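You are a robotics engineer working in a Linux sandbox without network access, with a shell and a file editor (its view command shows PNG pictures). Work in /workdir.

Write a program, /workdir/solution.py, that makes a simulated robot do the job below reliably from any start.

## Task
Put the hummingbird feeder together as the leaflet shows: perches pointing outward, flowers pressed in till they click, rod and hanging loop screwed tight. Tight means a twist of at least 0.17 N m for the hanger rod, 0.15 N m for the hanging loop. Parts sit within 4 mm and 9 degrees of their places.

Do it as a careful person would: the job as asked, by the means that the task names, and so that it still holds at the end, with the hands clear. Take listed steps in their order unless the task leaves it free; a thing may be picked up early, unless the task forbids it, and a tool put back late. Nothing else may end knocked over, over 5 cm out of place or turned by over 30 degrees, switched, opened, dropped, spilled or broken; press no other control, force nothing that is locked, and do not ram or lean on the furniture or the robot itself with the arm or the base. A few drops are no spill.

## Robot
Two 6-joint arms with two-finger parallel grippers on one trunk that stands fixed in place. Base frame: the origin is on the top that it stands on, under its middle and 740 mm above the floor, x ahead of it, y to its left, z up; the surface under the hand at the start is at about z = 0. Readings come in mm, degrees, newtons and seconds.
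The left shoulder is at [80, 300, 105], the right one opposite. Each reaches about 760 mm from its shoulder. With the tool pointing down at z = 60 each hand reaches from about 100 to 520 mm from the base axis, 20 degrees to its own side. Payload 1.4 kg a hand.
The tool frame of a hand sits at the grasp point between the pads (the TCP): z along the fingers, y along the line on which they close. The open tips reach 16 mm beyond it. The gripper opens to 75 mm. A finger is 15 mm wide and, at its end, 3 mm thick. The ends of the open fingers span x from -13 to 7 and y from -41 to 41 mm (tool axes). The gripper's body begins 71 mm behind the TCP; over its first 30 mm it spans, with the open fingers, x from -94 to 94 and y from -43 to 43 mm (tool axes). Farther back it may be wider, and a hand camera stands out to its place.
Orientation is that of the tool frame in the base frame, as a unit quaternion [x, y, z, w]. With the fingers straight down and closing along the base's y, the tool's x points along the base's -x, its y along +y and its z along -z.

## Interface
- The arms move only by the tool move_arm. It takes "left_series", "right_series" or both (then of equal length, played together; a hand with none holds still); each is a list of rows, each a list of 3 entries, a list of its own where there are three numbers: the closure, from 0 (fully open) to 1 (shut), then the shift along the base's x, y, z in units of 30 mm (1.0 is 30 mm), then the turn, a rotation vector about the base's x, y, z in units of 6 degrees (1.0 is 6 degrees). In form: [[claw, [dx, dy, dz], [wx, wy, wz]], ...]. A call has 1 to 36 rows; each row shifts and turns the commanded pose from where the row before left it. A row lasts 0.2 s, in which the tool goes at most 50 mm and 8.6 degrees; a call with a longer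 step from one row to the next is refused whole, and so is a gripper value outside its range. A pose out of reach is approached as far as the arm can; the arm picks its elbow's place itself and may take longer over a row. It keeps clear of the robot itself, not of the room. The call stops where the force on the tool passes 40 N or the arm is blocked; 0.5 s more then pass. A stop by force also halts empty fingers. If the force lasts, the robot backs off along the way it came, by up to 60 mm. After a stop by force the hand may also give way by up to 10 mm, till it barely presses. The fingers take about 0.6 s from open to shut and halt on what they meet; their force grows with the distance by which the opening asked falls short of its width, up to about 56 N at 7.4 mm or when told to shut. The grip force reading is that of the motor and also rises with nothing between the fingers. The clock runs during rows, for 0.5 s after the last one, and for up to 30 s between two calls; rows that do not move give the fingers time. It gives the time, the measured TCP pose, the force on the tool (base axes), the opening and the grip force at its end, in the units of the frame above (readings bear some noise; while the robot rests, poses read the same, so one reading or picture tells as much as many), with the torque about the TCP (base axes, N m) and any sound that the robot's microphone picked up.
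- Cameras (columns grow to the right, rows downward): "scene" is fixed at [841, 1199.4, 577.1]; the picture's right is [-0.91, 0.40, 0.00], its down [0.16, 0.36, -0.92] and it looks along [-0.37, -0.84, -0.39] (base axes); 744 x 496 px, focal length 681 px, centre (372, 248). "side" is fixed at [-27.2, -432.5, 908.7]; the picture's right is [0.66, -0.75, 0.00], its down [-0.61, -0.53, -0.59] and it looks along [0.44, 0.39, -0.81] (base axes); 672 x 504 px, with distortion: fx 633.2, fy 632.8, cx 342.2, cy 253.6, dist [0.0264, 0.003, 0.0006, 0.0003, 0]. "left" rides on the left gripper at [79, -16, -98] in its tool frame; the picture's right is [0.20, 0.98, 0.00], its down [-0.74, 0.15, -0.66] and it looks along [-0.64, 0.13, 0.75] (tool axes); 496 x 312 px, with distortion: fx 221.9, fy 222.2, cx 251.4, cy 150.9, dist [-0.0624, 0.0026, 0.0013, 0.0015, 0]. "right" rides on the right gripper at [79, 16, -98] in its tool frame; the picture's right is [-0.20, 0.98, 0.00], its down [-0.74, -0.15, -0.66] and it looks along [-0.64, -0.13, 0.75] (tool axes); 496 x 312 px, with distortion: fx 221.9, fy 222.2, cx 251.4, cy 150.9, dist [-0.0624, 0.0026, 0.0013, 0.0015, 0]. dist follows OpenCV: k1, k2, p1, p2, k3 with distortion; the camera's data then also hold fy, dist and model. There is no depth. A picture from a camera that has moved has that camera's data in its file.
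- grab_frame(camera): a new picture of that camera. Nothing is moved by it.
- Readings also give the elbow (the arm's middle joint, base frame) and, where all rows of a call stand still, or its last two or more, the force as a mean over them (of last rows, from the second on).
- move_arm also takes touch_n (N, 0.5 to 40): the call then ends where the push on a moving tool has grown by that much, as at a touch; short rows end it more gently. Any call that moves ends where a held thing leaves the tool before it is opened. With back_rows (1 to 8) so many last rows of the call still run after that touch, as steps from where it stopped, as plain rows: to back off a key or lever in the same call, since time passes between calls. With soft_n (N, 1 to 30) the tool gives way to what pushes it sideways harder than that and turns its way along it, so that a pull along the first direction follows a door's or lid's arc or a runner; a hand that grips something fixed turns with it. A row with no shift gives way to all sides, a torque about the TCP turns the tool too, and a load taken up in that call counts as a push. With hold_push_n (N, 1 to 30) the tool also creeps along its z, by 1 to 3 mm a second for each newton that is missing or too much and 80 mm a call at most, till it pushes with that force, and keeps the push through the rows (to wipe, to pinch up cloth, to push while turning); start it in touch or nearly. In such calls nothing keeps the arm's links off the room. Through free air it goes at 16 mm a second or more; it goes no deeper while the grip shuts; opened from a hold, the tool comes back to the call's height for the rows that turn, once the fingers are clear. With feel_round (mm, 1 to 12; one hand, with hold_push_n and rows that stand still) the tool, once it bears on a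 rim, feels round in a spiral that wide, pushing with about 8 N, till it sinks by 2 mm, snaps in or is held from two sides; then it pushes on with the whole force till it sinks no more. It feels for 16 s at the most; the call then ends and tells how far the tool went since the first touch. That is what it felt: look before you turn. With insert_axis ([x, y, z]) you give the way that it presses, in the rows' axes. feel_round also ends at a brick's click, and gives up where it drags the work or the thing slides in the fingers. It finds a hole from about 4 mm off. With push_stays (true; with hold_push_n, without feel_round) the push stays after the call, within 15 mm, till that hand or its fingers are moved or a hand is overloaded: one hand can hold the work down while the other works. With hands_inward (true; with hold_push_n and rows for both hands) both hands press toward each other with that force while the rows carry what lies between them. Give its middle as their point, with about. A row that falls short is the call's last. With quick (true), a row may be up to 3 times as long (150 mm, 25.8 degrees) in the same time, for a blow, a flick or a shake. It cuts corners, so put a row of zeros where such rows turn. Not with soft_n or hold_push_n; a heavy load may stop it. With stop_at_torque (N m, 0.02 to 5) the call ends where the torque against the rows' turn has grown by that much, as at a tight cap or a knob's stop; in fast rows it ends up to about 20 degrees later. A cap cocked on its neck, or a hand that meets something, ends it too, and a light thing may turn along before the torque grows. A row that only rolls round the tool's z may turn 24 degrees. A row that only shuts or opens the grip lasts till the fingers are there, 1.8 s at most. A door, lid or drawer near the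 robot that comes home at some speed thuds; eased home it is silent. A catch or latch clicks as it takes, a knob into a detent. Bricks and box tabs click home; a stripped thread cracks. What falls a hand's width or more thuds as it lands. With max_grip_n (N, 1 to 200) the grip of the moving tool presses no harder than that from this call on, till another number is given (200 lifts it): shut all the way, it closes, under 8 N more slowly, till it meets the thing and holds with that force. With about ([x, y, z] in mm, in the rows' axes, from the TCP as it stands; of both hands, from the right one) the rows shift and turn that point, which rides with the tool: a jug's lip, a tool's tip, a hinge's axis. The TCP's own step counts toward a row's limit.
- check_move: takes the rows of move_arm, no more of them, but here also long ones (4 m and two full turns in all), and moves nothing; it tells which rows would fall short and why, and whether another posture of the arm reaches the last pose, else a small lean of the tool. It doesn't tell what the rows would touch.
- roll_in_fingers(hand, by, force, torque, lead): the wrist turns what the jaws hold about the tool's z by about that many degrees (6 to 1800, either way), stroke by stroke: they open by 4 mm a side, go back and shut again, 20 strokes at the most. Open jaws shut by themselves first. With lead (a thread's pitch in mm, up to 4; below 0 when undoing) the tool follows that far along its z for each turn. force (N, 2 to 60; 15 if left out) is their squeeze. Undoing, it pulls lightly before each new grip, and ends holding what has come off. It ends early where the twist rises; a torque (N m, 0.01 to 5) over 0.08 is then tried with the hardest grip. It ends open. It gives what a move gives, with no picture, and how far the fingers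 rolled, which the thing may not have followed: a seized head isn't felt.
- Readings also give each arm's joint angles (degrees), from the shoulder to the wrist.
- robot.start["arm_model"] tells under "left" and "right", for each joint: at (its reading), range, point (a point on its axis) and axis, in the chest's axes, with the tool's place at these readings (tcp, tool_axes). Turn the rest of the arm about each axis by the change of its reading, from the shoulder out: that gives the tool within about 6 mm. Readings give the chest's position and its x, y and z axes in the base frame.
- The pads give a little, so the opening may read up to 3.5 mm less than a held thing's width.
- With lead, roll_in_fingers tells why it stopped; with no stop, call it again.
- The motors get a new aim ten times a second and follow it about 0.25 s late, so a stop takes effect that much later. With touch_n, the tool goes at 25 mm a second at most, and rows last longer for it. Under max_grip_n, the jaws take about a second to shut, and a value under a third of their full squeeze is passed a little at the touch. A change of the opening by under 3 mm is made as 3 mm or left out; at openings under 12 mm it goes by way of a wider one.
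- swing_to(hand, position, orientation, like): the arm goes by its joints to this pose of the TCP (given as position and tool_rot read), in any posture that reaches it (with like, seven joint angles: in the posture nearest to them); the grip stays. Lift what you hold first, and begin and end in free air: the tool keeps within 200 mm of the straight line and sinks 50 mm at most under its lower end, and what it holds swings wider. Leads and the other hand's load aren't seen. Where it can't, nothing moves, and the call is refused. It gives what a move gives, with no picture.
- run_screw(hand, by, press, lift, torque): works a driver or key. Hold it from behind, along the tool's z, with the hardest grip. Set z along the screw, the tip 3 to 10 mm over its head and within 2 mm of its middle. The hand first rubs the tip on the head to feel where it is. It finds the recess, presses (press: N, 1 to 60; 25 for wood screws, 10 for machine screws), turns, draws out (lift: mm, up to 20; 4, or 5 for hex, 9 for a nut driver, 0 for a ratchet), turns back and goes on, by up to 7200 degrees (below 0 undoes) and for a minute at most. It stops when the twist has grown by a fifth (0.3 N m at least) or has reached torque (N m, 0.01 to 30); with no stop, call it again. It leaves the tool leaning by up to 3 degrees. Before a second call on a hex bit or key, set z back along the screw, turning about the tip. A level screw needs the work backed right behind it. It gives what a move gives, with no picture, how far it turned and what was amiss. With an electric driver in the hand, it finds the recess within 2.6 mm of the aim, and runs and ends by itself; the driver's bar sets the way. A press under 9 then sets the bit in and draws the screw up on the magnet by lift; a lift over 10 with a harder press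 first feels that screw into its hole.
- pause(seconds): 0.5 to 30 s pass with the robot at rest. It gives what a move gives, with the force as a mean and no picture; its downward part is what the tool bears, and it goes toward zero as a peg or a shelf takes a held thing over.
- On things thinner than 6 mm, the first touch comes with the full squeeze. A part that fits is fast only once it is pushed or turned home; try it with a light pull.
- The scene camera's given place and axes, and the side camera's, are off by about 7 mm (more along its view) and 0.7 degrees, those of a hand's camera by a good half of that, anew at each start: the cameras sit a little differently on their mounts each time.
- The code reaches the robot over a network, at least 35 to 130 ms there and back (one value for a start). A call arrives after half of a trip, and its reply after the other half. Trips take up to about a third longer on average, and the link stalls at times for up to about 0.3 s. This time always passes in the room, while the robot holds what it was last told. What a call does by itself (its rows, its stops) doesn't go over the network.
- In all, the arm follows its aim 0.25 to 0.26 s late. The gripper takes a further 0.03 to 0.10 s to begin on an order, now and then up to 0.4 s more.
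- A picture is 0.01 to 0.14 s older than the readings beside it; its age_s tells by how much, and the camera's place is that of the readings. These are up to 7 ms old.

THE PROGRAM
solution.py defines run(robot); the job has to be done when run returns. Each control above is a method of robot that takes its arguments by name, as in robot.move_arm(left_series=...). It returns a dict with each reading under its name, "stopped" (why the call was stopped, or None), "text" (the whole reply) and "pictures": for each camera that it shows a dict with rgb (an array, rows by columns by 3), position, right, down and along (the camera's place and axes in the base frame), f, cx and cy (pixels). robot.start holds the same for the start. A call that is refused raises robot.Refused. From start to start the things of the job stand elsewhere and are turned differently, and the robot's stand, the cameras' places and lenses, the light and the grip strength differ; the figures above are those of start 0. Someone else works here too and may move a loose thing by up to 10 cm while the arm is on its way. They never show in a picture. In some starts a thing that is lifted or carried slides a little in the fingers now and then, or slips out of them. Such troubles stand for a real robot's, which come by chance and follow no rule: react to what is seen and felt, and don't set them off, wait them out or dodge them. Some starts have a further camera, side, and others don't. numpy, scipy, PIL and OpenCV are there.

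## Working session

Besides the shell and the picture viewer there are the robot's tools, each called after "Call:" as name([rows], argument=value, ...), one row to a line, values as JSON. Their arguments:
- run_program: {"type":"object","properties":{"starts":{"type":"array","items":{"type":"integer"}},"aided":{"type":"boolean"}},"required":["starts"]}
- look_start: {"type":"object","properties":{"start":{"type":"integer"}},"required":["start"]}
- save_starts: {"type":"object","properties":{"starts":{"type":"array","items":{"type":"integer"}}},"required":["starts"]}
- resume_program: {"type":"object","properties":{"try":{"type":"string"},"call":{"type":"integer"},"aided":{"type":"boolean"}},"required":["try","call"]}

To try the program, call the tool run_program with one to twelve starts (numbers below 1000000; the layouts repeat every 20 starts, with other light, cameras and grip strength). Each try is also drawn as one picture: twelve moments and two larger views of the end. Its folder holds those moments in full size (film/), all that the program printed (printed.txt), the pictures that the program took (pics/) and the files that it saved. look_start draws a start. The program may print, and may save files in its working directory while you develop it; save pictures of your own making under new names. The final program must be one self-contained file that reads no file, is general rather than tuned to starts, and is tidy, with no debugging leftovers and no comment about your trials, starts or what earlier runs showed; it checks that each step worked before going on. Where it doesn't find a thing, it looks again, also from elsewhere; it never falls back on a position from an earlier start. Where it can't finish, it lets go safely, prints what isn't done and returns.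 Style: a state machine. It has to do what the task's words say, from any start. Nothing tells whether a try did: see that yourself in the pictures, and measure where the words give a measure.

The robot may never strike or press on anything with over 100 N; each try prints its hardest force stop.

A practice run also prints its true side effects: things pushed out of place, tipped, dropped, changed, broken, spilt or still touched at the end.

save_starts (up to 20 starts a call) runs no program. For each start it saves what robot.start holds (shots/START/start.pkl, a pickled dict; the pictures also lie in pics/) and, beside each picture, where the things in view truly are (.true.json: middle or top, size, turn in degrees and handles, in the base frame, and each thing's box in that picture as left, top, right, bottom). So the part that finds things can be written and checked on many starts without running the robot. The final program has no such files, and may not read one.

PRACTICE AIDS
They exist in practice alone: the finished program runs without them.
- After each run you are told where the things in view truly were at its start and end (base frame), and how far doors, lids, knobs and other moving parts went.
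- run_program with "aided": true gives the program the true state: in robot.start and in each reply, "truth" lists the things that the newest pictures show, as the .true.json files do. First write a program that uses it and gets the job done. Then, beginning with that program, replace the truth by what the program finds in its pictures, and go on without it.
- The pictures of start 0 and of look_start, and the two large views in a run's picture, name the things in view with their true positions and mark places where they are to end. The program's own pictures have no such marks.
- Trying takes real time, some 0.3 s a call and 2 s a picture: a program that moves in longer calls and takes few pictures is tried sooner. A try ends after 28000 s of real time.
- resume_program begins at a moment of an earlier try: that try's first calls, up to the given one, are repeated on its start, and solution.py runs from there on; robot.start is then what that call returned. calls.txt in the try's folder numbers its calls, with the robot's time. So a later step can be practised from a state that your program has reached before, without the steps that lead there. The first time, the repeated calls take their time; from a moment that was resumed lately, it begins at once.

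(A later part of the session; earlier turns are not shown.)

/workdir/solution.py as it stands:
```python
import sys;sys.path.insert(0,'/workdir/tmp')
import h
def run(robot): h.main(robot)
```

```bash
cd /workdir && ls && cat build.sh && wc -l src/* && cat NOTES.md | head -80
```

```text
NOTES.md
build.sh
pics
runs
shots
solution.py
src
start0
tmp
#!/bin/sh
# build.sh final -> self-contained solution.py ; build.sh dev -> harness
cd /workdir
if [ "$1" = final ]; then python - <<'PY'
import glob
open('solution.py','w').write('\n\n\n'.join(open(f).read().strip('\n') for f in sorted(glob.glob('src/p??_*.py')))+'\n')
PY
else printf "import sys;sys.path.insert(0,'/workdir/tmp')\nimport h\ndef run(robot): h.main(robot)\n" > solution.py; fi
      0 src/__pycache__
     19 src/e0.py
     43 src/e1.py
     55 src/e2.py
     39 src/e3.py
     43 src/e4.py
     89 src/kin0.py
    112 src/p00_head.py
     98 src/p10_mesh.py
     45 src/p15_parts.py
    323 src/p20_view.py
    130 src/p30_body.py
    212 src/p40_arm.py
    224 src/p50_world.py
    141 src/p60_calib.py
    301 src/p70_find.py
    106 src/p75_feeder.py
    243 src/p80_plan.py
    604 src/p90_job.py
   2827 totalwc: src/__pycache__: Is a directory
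```

```bash
cd /workdir && cat src/p00* src/p10* src/p20* src/p30* 2>/dev/null
```

```text
"""Assembles the hummingbird feeder with two soft arms and their hand cameras."""
import copy
import itertools

import cv2
import numpy as np
from scipy.optimize import least_squares
from scipy.spatial.transform import Rotation

cv2.setNumThreads(1)

# ---------------------------------------------------------------- rigid motions
DEG = np.pi / 180
X_AXIS, Y_AXIS, UP = np.eye(3)
DOWNWARD = np.diag([-1.0, 1.0, -1.0])


def rx(a):
    c, s = np.cos(a), np.sin(a)
    return np.array([[1, 0, 0], [0, c, -s], [0, s, c]])


def ry(a):
    c, s = np.cos(a), np.sin(a)
    return np.array([[c, 0, s], [0, 1, 0], [-s, 0, c]])


def rz(a):
    c, s = np.cos(a), np.sin(a)
    return np.array([[c, -s, 0], [s, c, 0], [0, 0, 1]])


def rotation(vector):
    return cv2.Rodrigues(np.asarray(vector, float))[0]


def rotvec(R):
    return Rotation.from_matrix(R).as_rotvec()


def pose(R=None, p=(0, 0, 0)):
    T = np.eye(4)
    if R is not None:
        T[:3, :3] = R
    T[:3, 3] = p
    return T


def shift(x=0.0, y=0.0, z=0.0):
    return pose(None, (x, y, z))


def inv(T):
    return pose(T[:3, :3].T, -T[:3, :3].T @ T[:3, 3])


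def apply(T, points):
    return np.asarray(points, float) @ T[:3, :3].T + T[:3, 3]


def moved(T, by):
    return pose(T[:3, :3], T[:3, 3] + by)


def turned(T, R, about):
    return pose(R @ T[:3, :3], about + R @ (T[:3, 3] - about))


def norm(v):
    return float(np.linalg.norm(v))


def unit(v):
    v = np.asarray(v, float)
    return v / (np.linalg.norm(v, axis=-1, keepdims=True) + 1e-12)


def angle_between(a, b):
    return float(np.arccos(np.clip(unit(a) @ unit(b), -1, 1)))


def align(a, b):
    """The least rotation that takes direction a to direction b."""
    axis = np.cross(a, b)
    if norm(axis) < 1e-9:
        axis = np.cross(a, (0.3, 0.5, 0.8))
    return rotation(unit(axis) * angle_between(a, b))


def gap(A, B):
    """Distance (mm) and angle (degrees) between two poses."""
    cosine = (np.trace(A[:3, :3].T @ B[:3, :3]) - 1) / 2
    return norm(A[:3, 3] - B[:3, 3]), float(np.arccos(np.clip(cosine, -1, 1)) / DEG)


def blend(A, B, t):
    R = rotation(t * rotvec(B[:3, :3] @ A[:3, :3].T)) @ A[:3, :3]
    return pose(R, A[:3, 3] + t * (B[:3, 3] - A[:3, 3]))


def wrap(a, period=2 * np.pi):
    return (a + period / 2) % period - period / 2


def heading(v):
    return float(np.arctan2(v[1], v[0]))


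def sigmoid(x):
    return 1 / (1 + np.exp(-np.clip(x, -30, 30)))


# ---------------------------------------------------------------- meshes
GREEN, RED, YELLOW, ORANGE, BRASS, COPPER, BLACK, WOOD, PAPER, HOLE, FINGER, NOTHING = range(12)


class Mesh:
    """Closed triangle surfaces with a material for each face."""

    def __init__(self, V, F, material):
        self.V, self.F, self.material = V, F, material
        self.N = unit(np.cross(V[F[:, 1]] - V[F[:, 0]], V[F[:, 2]] - V[F[:, 0]]))
        self._edges = None

    def __add__(self, other):
        return Mesh(np.vstack([self.V, other.V]), np.vstack([self.F, other.F + len(self.V)]),
                    np.concatenate([self.material, other.material]))

    def at(self, T):
        return Mesh(apply(T, self.V), self.F, self.material)

    def edges(self):
        """Vertex pairs, the two faces of each, and whether it is sharp and convex."""
        if self._edges is None:
            half = np.vstack([self.F[:, [0, 1]], self.F[:, [1, 2]], self.F[:, [2, 0]]])
            face = np.tile(np.arange(len(self.F)), 3)
            order = np.argsort(half.min(1) * len(self.V) + half.max(1), kind="stable")
            E, f1, f2 = half[order[::2]], face[order[::2]], face[order[1::2]]
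            bend = (self.N[f1] * self.N[f2]).sum(1)
            convex = (np.cross(self.N[f1], self.N[f2]) * (self.V[E[:, 1]] - self.V[E[:, 0]])).sum(1) > 0
            keep = bend < 0.99999
            self._edges = E[keep], f1[keep], f2[keep], bend[keep] < 0.75, convex[keep]
        return self._edges


def union(meshes):
    return sum(meshes[1:], meshes[0])


def loft(rings, material, closed=False):
    """The solid through rings of equally many points that run anticlockwise, lowest first."""
    n, m = len(rings[0]), len(rings)
    i, j = np.arange(n), (np.arange(n) + 1) % n
    V, F = list(rings), []
    for k in range(m if closed else m - 1):
        a, b = k * n, (k + 1) % m * n
        F += [np.c_[a + i, a + j, b + j], np.c_[a + i, b + j, b + i]]
    if not closed:
        V += [rings[0].mean(0)[None], rings[-1].mean(0)[None]]
        F += [np.c_[j, i, 0 * i + m * n], np.c_[(m - 1) * n + i, (m - 1) * n + j, 0 * i + m * n + 1]]
    F = np.vstack(F)
    return Mesh(np.vstack(V), F, np.full(len(F), material))


def circle(r, z, n=24):
    a = np.arange(n) * 2 * np.pi / n
    r = r * (1 + (np.pi / n) ** 2 / 3)
    return np.c_[r * np.cos(a), r * np.sin(a), np.full(n, float(z))]


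def square(side, z, n=24):
    ring = circle(1, z, n)
    ring[:, :2] *= side / 2 / np.abs(ring[:, :2]).max(1, keepdims=True)
    return ring


def rect(x0, x1, y0, y1, z):
    return np.array([[x0, y0, z], [x1, y0, z], [x1, y1, z], [x0, y1, z]], float)


def box(x0, x1, y0, y1, z0, z1, material):
    return loft([rect(x0, x1, y0, y1, z0), rect(x0, x1, y0, y1, z1)], material)


def lathe(profile, material, n=24, closed=False):
    return loft([circle(r, z, n) for r, z in profile], material, closed)


def fourfold(mesh):
    return union([mesh.at(pose(rz(k * np.pi / 2))) for k in range(4)])


def cast(V, F, rays):
    """Face and depth at which rays from the origin meet a mesh; face -1 where they miss."""
    A, B, C = V[F[:, 0]], V[F[:, 1]], V[F[:, 2]]
    planes = np.stack([np.cross(B, C), np.cross(C, A), np.cross(A, B)])
    volume = (planes[0] * A).sum(1)
    flat = V[:, :2] / np.maximum(V[:, 2:], 1.0)
    near = (flat[F].max(1) >= rays[:, :2].min(0)) & (flat[F].min(1) <= rays[:, :2].max(0))
    front = np.flatnonzero((volume < -1e-6) & near.all(1))
    if not len(front):
        return np.full(len(rays), -1), np.full(len(rays), np.inf)
    planes = (planes[:, front] / volume[front, None]).astype(np.float32)
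    a, b, c = (rays.astype(np.float32) @ p.T for p in planes)
    nearness = (a + b + c) * (np.minimum(np.minimum(a, b), c) >= -1e-7)
    best = nearness.argmax(1)
    nearness = nearness[np.arange(len(rays)), best]
    return np.where(nearness > 0, front[best], -1), 1 / np.maximum(nearness, 1e-9)


# ---------------------------------------------------------------- pictures
class View:
    """A picture, the pose T of its camera, and what stands in front of the things looked for."""

    def __init__(self, picture, T=None, blockers=None):
        self.rgb = np.asarray(picture["rgb"]).astype(np.float32)
        self.height, self.width = self.rgb.shape[:2]
        self.focal = np.array([picture["f"], picture.get("fy", picture["f"])], float)
        self.centre = np.array([picture["cx"], picture["cy"]], float) - 0.5
        self.dist = np.asarray(picture.get("dist", np.zeros(5)), float)
        self.T = stated_pose(picture) if T is None else T
        self.blockers = blockers
        self.white = None
        self.clear = np.ones((self.height, self.width), np.float32)   # 0 where the robot is in the way
        self.known = np.zeros_like(self.clear)                        # 1 where a thing that has been found shows
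        self._maps = {}

    def pixels(self, P):
        """Pixels of points that are given in the camera's frame."""
        x, y = (P[:, :2] / np.maximum(P[:, 2:], 1.0)).T
        k1, k2, p1, p2, k3 = self.dist
        r2 = np.minimum(x * x + y * y, 3.0)
        k = 1 + r2 * (k1 + r2 * (k2 + r2 * k3))
        return np.c_[x * k + 2 * p1 * x * y + p2 * (r2 + 2 * x * x),
                     y * k + 2 * p2 * x * y + p1 * (r2 + 2 * y * y)] * self.focal + self.centre

    def project(self, points):
        return self.pixels(apply(inv(self.T), np.atleast_2d(points)))

    def rays(self, pixels):
        """Directions in the camera's frame, with a depth of one."""
        pixels = np.atleast_2d(pixels)
        rays = np.c_[(pixels - self.centre) / self.focal, np.ones(len(pixels))]
        for _ in range(8):
            rays[:, :2] += (pixels - self.pixels(rays)) / self.focal
        return rays

    def on_level(self, pixels, z):
        """Where the rays through pixels meet the level plane at height z."""
        d = self.rays(pixels) @ self.T[:3, :3].T
        return self.T[:3, 3] + d * ((z - self.T[2, 3]) / np.minimum(d[:, 2], -1e-3))[:, None]

    def inside(self, pixels, border=0):
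        return ((pixels >= border) & (pixels <= np.array([self.width, self.height]) - 1 - border)).all(-1)

    def silhouette(self, mesh):
        """The pixels that a mesh covers."""
        P = apply(inv(self.T), mesh.V)
        mask = np.zeros((self.height, self.width), np.uint8)
        facing = (mesh.N * (mesh.V[mesh.F[:, 0]] - self.T[:3, 3])).sum(1) < 0
        for corners in np.round(self.pixels(P) * 16).astype(np.int32)[mesh.F[facing & (P[mesh.F, 2] > 10).all(1)]]:
            cv2.fillConvexPoly(mask, corners, 1, cv2.LINE_8, 4)
        return mask

    def hide(self, balls):
        """Marks what the gripper and some balls cover as not seen."""
        mask = cv2.dilate(self.silhouette(self.blockers.at(self.T)), np.ones((11, 11), np.uint8))
        P = apply(inv(self.T), balls[:, :3])
        for centre, depth, radius in zip(self.pixels(P), P[:, 2], balls[:, 3]):
            if depth > 1.5 * radius:
                cv2.circle(mask, centre.astype(int).tolist(), int(1.2 * radius * self.focal[0] / depth + 4), 1, -1)
        self.clear = 1 - mask.astype(np.float32)

    def explain(self, mesh, bears=False):
        """Marks the pixels that a mesh accounts for; if it may bear other things, only those of its own colour."""
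        silhouette, brush, material = self.silhouette(mesh), np.ones((5, 5), np.uint8), mesh.material[0]
        mask = cv2.dilate(silhouette, brush).astype(np.float32)
        if material == WOOD:
            mask *= self.chance(WOOD)
        elif bears:
            mask -= cv2.erode(silhouette, brush) * (1 - self.chance(material))
        self.known = np.maximum(self.known, mask)

    def news(self, material):
        return self.chance(material) * (1 - self.known)

    def worth(self, point):
        """How good a look this view has of a point; 0 if it doesn't see it."""
        P = apply(inv(self.T), point)
        pixel = self.pixels(P[None])
        if P[2] < 0.55 * norm(P) or not self.inside(pixel, 4)[0]:
            return 0.0
        around = pixel + np.array([[0, 0], [1, 0], [-1, 0], [0, 1], [0, -1]]) * 14 * self.focal / P[2]
        return float((sample(self.clear, around[None])[0] * self.inside(around)).mean() ** 2 * 200 / max(norm(P), 120))

    def log_tones(self):
        r, g, b = cv2.split(np.log(cv2.GaussianBlur(self.rgb, (0, 0), 0.6) + 8))
        return np.dstack([(r + g + b) / 3, r - g, g - b])

    def own_white(self):
        """The tones of the table, going by this picture alone."""
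        tones = self.log_tones()[::4, ::4].reshape(-1, 3)
        plain = (np.abs(tones[:, 1]) < 0.22) & (np.abs(tones[:, 2]) < 0.3) & (tones[:, 0] > np.percentile(tones[:, 0], 80) - 0.7)
        return np.median(tones[plain] if plain.sum() > 50 else tones, 0)

    def balance(self, white):
        self.white, self._maps = white, {}

    def tones(self):
        """Log lightness, redness and yellowness of each pixel, measured from the table's."""
        if "tones" not in self._maps:
            self._maps["tones"] = cv2.split(self.log_tones() - (self.own_white() if self.white is None else self.white).astype(np.float32))
        return self._maps["tones"]

    def chance(self, material):
        """How much each pixel looks like a material, from 0 to 1."""
        if material not in self._maps:
            self._maps[material] = colour_chance(material, *self.tones()).astype(np.float32)
        return self._maps[material]


def stated_pose(picture):
    u, _, v = np.linalg.svd(np.stack([picture["right"], picture["down"], picture["along"]], 1))
    return pose(u @ v, picture["position"])


def colour_chance(material, light, red, yellow):
    if material == GREEN:
        return sigmoid((-red - 0.22) / 0.05)
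    if material == RED:
        return sigmoid((red - 0.45) / 0.08) * sigmoid((0.3 * red - yellow) / 0.06)
    if material == YELLOW:
        return sigmoid((yellow - 0.42) / 0.08) * sigmoid((0.08 + 0.16 * yellow - red) / 0.04)
    if material == BRASS:
        return sigmoid((yellow + 0.5 * red - 0.42) / 0.08) * sigmoid((0.8 * yellow - red) / 0.06)
    if material in (COPPER, ORANGE):
        return sigmoid((red - 0.26) / 0.05) * sigmoid((red - 0.45 * yellow) / 0.05)
    if material == FINGER:
        return sigmoid((-light - 0.6) / 0.12) * sigmoid((0.3 - np.hypot(red + 0.08, yellow + 0.1)) / 0.05)
    if material == BLACK:   # bluer than the shadows on the table
        return colour_chance(FINGER, light - 0.05, red, yellow) * (0.2 + 0.8 * sigmoid((-yellow - 0.05 * light - 0.06) / 0.015))
    if material == WOOD:
        return sigmoid((yellow - 0.08) / 0.025) * sigmoid((0.45 - yellow) / 0.05) * sigmoid((0.25 - np.abs(red)) / 0.04)
    if material == PAPER:
        return sigmoid((light - 0.12) / 0.1) * sigmoid((0.06 - yellow) / 0.025)
    return np.full_like(light, 0.5)


def sample(image, pixels):
    pixels = pixels.astype(np.float32)
    return cv2.remap(image, pixels[..., 0], pixels[..., 1], cv2.INTER_LINEAR, borderMode=cv2.BORDER_REPLICATE)


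# ---------------------------------------------------------------- fitting models to edges
class Outline:
    """Points on the edges of a posed mesh that a view can see, with what lies on either side."""

    def __init__(self, view, mesh, T, others=None, most=260):
        C = inv(view.T) @ T
        V = apply(C, mesh.V)
        E, f1, f2, sharp, convex = mesh.edges()
        facing = ((mesh.N @ C[:3, :3].T) * V[mesh.F[:, 0]]).sum(1) < 0
        a, b = V[E[:, 0]], V[E[:, 1]]
        shown = np.where(facing[f1] == facing[f2], sharp & facing[f1], convex)
        shown = np.flatnonzero(shown & (np.minimum(a[:, 2], b[:, 2]) > 15))
        pa, pb = view.pixels(a[shown]), view.pixels(b[shown])
        length = np.linalg.norm(pb - pa, axis=1) * (view.inside(pa, -40) | view.inside(pb, -40))
        ends = np.cumsum(length)
        total = ends[-1] if len(ends) else 0.0
        self.spacing = max(1.5, total / most)
        along = np.arange(self.spacing / 2, total, self.spacing)
        k = np.searchsorted(ends, along)
        t = (1 - (ends[k] - along) / length[k])[:, None]
        self.edge, self.t = E[shown[k]], t
        P = a[shown[k]] * (1 - t) + b[shown[k]] * t
        self.pixel = view.pixels(P)
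        tangent = unit(view.pixels(P + 0.3 * unit(b[shown[k]] - a[shown[k]])) - self.pixel)
        self.normal = np.c_[tangent[:, 1], -tangent[:, 0]]
        self.point = apply(inv(C), P)
        self.inner = self.outer = np.zeros(len(P), int)
        self.all = len(P)
        if not len(P):
            return
        F, material, N = mesh.F, mesh.material, mesh.N @ C[:3, :3].T
        for extra in (None if others is None else others.at(inv(view.T)), view.blockers):
            if extra is not None:
                F, V = np.vstack([F, extra.F + len(V)]), np.vstack([V, extra.V])
                material, N = np.concatenate([material, extra.material]), np.vstack([N, extra.N])
        ray = P / P[:, 2:]
        aside = np.c_[1.3 * self.normal / view.focal, np.zeros(len(P))]
        face, depth = (v.reshape(3, -1) for v in cast(V, F, np.vstack([ray, ray - aside, ray + aside])))
        flip = depth[2] < depth[1]
        self.normal[flip] *= -1
        near, far = np.where(flip, face[2], face[1]), np.where(flip, face[1], face[2])
        material = np.append(material, NOTHING)
        self.inner, self.outer = material[near], material[far]
        step = np.abs(depth[1] - depth[2]) > 0.03 * P[:, 2]
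        distinct = (self.inner != self.outer) | step | ((N[near] * N[far]).sum(1) < 0.85)
        own = ((near >= 0) & (near < len(mesh.F))) | ((far >= 0) & (far < len(mesh.F)) & (self.inner != FINGER))
        self.keep((depth[0] > P[:, 2] - 0.8) & (near >= 0) & own & distinct & view.inside(self.pixel, 2))

    def keep(self, which):
        for name in ("edge", "t", "pixel", "normal", "point", "inner", "outer"):
            setattr(self, name, getattr(self, name)[which])

    def border(self):
        """Which points part two materials that differ in colour."""
        alike = np.isin(self.inner, (BLACK, FINGER)) & np.isin(self.outer, (BLACK, FINGER))
        return (self.inner != self.outer) & ~alike


def edge_candidates(view, outline, reach):
    """Offsets along each normal at which the picture has an edge, and how well each one suits."""
    steps = np.arange(-reach - 3, reach + 3.01, 0.5)
    line = outline.pixel[:, None] + steps[None, :, None] * outline.normal[:, None]
    beside = outline.normal[:, None, ::-1] * [1, -1]
    colour = (sample(view.rgb, line - beside) + sample(view.rgb, line) + sample(view.rgb, line + beside)) / 3
    shiny = (outline.inner == BRASS) & outline.border()
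    grey = colour[shiny].mean(2, keepdims=True)
    colour[shiny] = (colour[shiny] + 8) / (grey + 8) * (0.35 * grey + 0.65 * grey.mean(1, keepdims=True))
    tint = 200 * np.clip(sample(view.tones()[2], line), -0.12, 0.04) * (outline.inner == BLACK)[:, None]
    both = np.dstack([colour, tint])
    slope = np.linalg.norm(both[:, 8:-4] + both[:, 7:-5] - both[:, 5:-7] - both[:, 4:-8], axis=2) / 2
    lightness = np.minimum(colour[:, 9:-3].mean(2), colour[:, 3:-9].mean(2))
    before, middle, after = slope[:, :-2], slope[:, 1:-1], slope[:, 2:]
    peak = (middle > before) & (middle >= after)
    offset = steps[7:-7] + 0.25 * np.clip((after - before) / (2 * middle - before - after + 1e-6), -1, 1)
    strength = (middle / (5 + 0.12 * lightness[:, 1:-1])) ** 2
    suits = np.zeros_like(middle)
    border = outline.border()
    for inner, outer in set(zip(outline.inner, outline.outer)):
        rows = (outline.inner == inner) & (outline.outer == outer)
        mine = sample(view.chance(outer if inner == HOLE else inner), line[rows])
        low, high = (mine[:, 2:-12] + mine[:, 4:-10]) / 2, (mine[:, 12:-2] + mine[:, 10:-4]) / 2
        if inner == HOLE:
            suits[rows] = 0.8 * high
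        elif outer == HOLE:
            suits[rows] = 0.8 * low
        elif border[rows][0]:
            suits[rows] = low * (1 - high) + 0.08 * low + 0.01
        else:
            suits[rows] = 0.4 * low * high
    return offset, peak * suits * strength / (1 + strength) * view.inside(line[:, 7:-7], 1)


def pixel_jacobian(view, T, outline, pivot):
    """Offsets of the outline's points along their normals, and their change with a small motion."""
    world = apply(T, outline.point)
    P = apply(inv(view.T), world)
    n = outline.normal * view.focal
    along = np.c_[n, -(n * P[:, :2]).sum(1) / P[:, 2]] / P[:, 2:] @ view.T[:3, :3].T
    offset = ((view.pixels(P) - outline.pixel) * outline.normal).sum(1)
    return offset, np.c_[along, np.cross(world - pivot, along)]


def match(candidates, offset, blur):
    """Each point's distance to the edge that it most likely belongs to, and its weight."""
    where, suits = candidates
    miss = where - offset[:, None]
    weight = suits * np.exp(-0.5 * (miss / blur) ** 2)
    sharp = weight ** 2
    return (sharp * miss).sum(1) / (sharp.sum(1) + 1e-12), weight.sum(1) / (weight.sum(1) + 0.15)


def spread(shift_mm, turn_deg, axes=None):
    """The information matrix of a pose that is known to these tolerances along the given axes."""
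    info = np.diag(1 / np.r_[np.broadcast_to(shift_mm, 3), np.broadcast_to(turn_deg, 3) * DEG] ** 2)
    frame = np.kron(np.eye(2), np.eye(3) if axes is None else axes)
    return frame @ info @ frame.T


def difference(T, prior, centre):
    return np.r_[apply(T, centre) - apply(prior, centre), rotvec(T[:3, :3] @ prior[:3, :3].T)]


class Fit:
    """A fitted pose T, with how well the pictures bear out the model's border (score, a share) and inner edges (detail)."""

    def __init__(self, T, score=0.0, detail=0.0, seen=0.0, info=None):
        self.T, self.score, self.detail, self.seen, self.info = T, score, detail, seen, info


def fit(views, mesh, T, info, others=None, reach=8, prior=None, centre=None, most=260):
    """Moves a mesh from pose T until its edges lie on those of the pictures, which may look a little swollen or shrunk."""
    prior = T if prior is None else prior
    centre = (mesh.V.min(0) + mesh.V.max(0)) / 2 if centre is None else centre
    swell = 0.0
    for span in [r for r in (16, 8, 4) if r <= reach] + [2.5]:
        outlines = [(v, o) for v in views for o in [Outline(v, mesh, T, others, most)] if len(o.point)]
        if not outlines:
            return Fit(T)
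        found = [edge_candidates(v, o, span) for v, o in outlines]
        for blur in np.geomspace(span * 0.55, max(span * 0.22, 0.6), 5):
            pivot = apply(T, centre)
            H, g = np.pad(info, (0, 1)), np.r_[-info @ difference(T, prior, centre), -swell / 0.25 ** 2]
            H[6, 6] = 1 / 0.25 ** 2
            good, count = np.zeros(2), 0.0
            for (view, outline), candidates in zip(outlines, found):
                offset, J = pixel_jacobian(view, T, outline, pivot)
                border = outline.border()
                J = np.c_[J, outline.outer == NOTHING]
                miss, weight = match(candidates, offset + swell * J[:, 6], blur)
                inner = outline.outer == outline.inner
                inner |= np.isin(outline.inner, (HOLE, ORANGE)) | np.isin(outline.outer, (HOLE, ORANGE))
                good += outline.spacing * np.array([(weight[border] > 0.5).sum(), (weight[inner] - 0.2).sum()])
                count += outline.spacing * border.sum()
                weight = weight * min(outline.spacing / 4, 1) / (0.7 * blur) ** 2
                H += J.T @ (J * weight[:, None])
                g += J.T @ (weight * miss)
            step = np.linalg.solve(H, g)
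            T, swell = moved(turned(T, rotation(step[3:6]), pivot), step[:3]), swell + step[6]
    return Fit(T, *good / max(count, 1), count, H[:6, :6] - np.outer(H[6, :6], H[6, :6]) / H[6, 6])


def best_shift(view, mesh, T, reach, others=None):
    """Slides a mesh across the picture to where its colours agree best with it."""
    outline = Outline(view, mesh, T, others, 200)
    outline.keep(outline.border() & (outline.inner != HOLE))
    if len(outline.point) < 8:
        return T
    stride = max(1.5, reach / 14)
    steps = np.arange(-reach, reach + 0.1, stride)
    shifts = np.stack(np.meshgrid(steps, steps), -1).reshape(-1, 1, 2)
    score = -0.08 * len(outline.point) * (shifts[:, 0] ** 2).sum(1) / reach ** 2
    for material in set(outline.inner):
        rows = outline.inner == material
        at, across = outline.pixel[rows] + shifts, max(1.8, 0.8 * stride) * outline.normal[rows]
        score += (sample(view.chance(material), at - across) - sample(view.chance(material), at + across)).sum(1)
    middle = outline.pixel.mean(0)
    before, after = view.rays([middle, middle + shifts[score.argmax(), 0]]) @ view.T[:3, :3].T
    return turned(T, align(before, after), view.T[:3, 3])


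# ---------------------------------------------------------------- the arms' geometry
SIDES = {"left": 1, "right": -1}
LOWEST = np.array([-148, -88, 2, -88, -88, -118]) * DEG
HIGHEST = np.array([148, 118, 175, 88, 88, 118]) * DEG
WRIST_TO_TCP = np.array([44.0, 0.0, 166.2])
FOREARM, FOREARM_BEND = np.hypot(60, 245), np.arctan2(60, 245)
WIDEST, FINGERTIP = 75.0, np.array([1.2, 0.0, 16.0])

# A finger in slices along the tool's z: z, back edge, front edge, inner face, outer face.
FINGER_SLICES = np.array([[-55, -82, 6.8, 4.0, 23.0], [-48, -64, 6.7, 3.2, 21.8], [-33, -46.2, 6.7, 2.0, 15.7],
                          [-18, -33.5, 6.9, 1.2, 8.7], [-3, -18.8, 6.4, 0.0, 5.6], [8, -9.7, 6.4, 0.0, 3.9],
                          [13, -4.9, 6.6, 0.0, 2.5], [14, -2.2, 4.5, 0.0, 2.0]])


def spins(axis, angles):
    """A stack of rotations about one axis of the frame."""
    i, j = (axis + 1) % 3, (axis + 2) % 3
    T = np.tile(np.eye(4), (len(angles), 1, 1))
    T[:, i, i] = T[:, j, j] = np.cos(angles)
    T[:, j, i] = np.sin(angles)
    T[:, i, j] = -T[:, j, i]
    return T


def link_frames(side, Q):
    """Frames of the upper arm, forearm, wrist, wrist's end and tool for rows of joint angles."""
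    a, b, c, d, e, f = np.atleast_2d(Q).T
    upper = shift(60, 300 * side) @ spins(2, a) @ shift(20, 0, 105) @ spins(1, b)
    fore = upper @ shift(z=264) @ spins(1, c)
    wrist = fore @ shift(-60, 0, 245) @ spins(1, d)
    end = wrist @ shift(z=74) @ spins(0, -e)
    return upper, fore, wrist, end, end @ spins(2, f) @ shift(*WRIST_TO_TCP)


def forward(side, q):
    return link_frames(side, q)[-1][0]


def inverse(side, T):
    """Joint angles for a tool pose or a stack of them; NaN where the arm is too short."""
    R = T[..., :3, :3]
    W = T[..., :3, 3] - R @ WRIST_TO_TCP - (60, 300 * side, 0)
    a = np.arctan2(W[..., 1], W[..., 0])
    ahead = np.cos(a)[..., None] * R[..., 0, :] + np.sin(a)[..., None] * R[..., 1, :]
    across = np.cos(a)[..., None] * R[..., 1, :] - np.sin(a)[..., None] * R[..., 0, :]
    pitch = np.arctan2(ahead[..., 2], R[..., 2, 2]) % (2 * np.pi)
    r = np.hypot(W[..., 0], W[..., 1]) - 20 - 74 * np.sin(pitch)
    z = W[..., 2] - 105 - 74 * np.cos(pitch)
    cosine = (r * r + z * z - 264 ** 2 - FOREARM ** 2) / (2 * 264 * FOREARM)
    bend = np.arccos(np.where(np.abs(cosine) < 1, cosine, np.nan))
    b = np.arctan2(r, z) - np.arctan2(FOREARM * np.sin(bend), 264 + FOREARM * np.cos(bend))
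    c = bend + FOREARM_BEND
    return np.stack([a, b, c, pitch - b - c, np.arcsin(np.clip(across[..., 2], -1, 1)),
                     np.arctan2(across[..., 0], across[..., 1])], -1)


def room_in_joints(Q):
    """Degrees left to the nearest joint limit or to the stretched elbow."""
    room = np.minimum(np.minimum(Q - LOWEST, HIGHEST - Q).min(-1), Q[..., 2] - FOREARM_BEND - 15 * DEG) / DEG
    return np.where(np.isnan(room), -99.0, room)


def jacobian(side, q):
    """Shift (mm) and turn of the tool for a radian of each joint."""
    T = link_frames(side, q + 1e-5 * np.vstack([np.zeros(6), np.eye(6)]))[-1]
    turn = T[1:, :3, :3] @ T[0, :3, :3].T
    return np.c_[T[1:, :3, 3] - T[0, :3, 3], turn[:, 2, 1], turn[:, 0, 2], turn[:, 1, 0]].T / 1e-5


def weight_torques(side, q):
    """About what the arm's own weight does to each joint, in N m."""
    _, fore, wrist, _, tool = link_frames(side, q + 1e-4 * np.vstack([np.zeros(6), np.eye(6)]))
    height = 0.9 * (tool @ (-35, 0, -100, 1))[:, 2] + 1.2 * wrist[:, 2, 3] + 1.5 * fore[:, 2, 3]
    return (height[0] - height[1:]) * 98.1


def finger_mesh(width):
    return union([loft([rect(back, front, *sorted((s * (width / 2 + inner), s * (width / 2 + outer))), z)
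                        for z, back, front, inner, outer in FINGER_SLICES], FINGER) for s in (1, -1)])


def jaw_base_mesh(width):
    return box(-90, 7.5, -width / 2 - 25, width / 2 + 25, -62, -46, FINGER) + box(-90, 10, -50, 50, -85, -58, FINGER)


def gripper_mesh(width):
    return finger_mesh(width) + jaw_base_mesh(width)


def string_of_balls(start, end, radius, count):
    return np.c_[np.linspace(start, end, count), np.full(count, float(radius))]


def finger_balls():
    """Balls (x, y, z, radius) that fill the finger on the +y side of shut jaws."""
    balls = []
    for z in (13.5, 10, 6, 1.5, -4, -10, -17, -25, -34, -44, -54):
        back, front, inner, outer = (np.interp(z, FINGER_SLICES[:, 0], FINGER_SLICES[:, k]) for k in range(1, 5))
        r, y = (outer - inner) / 2, (outer + inner) / 2
        balls.append(string_of_balls((back + r, y, z), (front - r, y, z), r, int((front - back) / (2.5 + 1.3 * r)) + 1))
    return np.vstack(balls)


FINGER_BALLS = finger_balls()
LINK_BALLS = [string_of_balls((0, 0, 30), (0, 0, 264), 45, 5),
              np.vstack([string_of_balls((-60, 0, 30), (-60, 0, 190), 38, 4), [[-60, 0, 245, 45]]]),
              np.array([[-50, 0, 74, 42], [0, 0, 45, 36]], float),
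              np.array([[0, 0, 0, 38], [0, 0, 40, 36]], float)]


def hand_balls(side, width):
    """Balls that fill the fingers, the gripper's body and its camera, in the tool's frame."""
    finger = FINGER_BALLS + (0, width / 2, 0, 0)
    rail = [(x, y, -72, 14) for x in (-78, -55, -32, -5) for y in (-34, -12, 12, 34)]
    rest = [(-44, 0, -98, 36), (-75, 0, -95, 20), (5, -6 * side, -110, 8), (25, -9 * side, -110, 8),
            (45, -12 * side, -110, 8), (62, -14 * side, -110, 8), (88, -18 * side, -108, 21)]
    return np.vstack([finger, finger * (1, -1, 1, 1), rail, rest])


def carry(frames, balls):
    """Balls in each of a stack of frames."""
    centres = balls[:, :3] @ frames[:, :3, :3].transpose(0, 2, 1) + frames[:, None, :3, 3]
    return np.concatenate([centres, np.broadcast_to(balls[:, 3:], centres.shape[:2] + (1,))], -1)


def stated_mount(side):
    return stated_pose({"right": (0.202 * side, 0.979, 0), "down": (-0.739, 0.153 * side, -0.657),
                        "along": (-0.643, 0.132 * side, 0.754), "position": (78.7, -16.2 * side, -98.8)})
```

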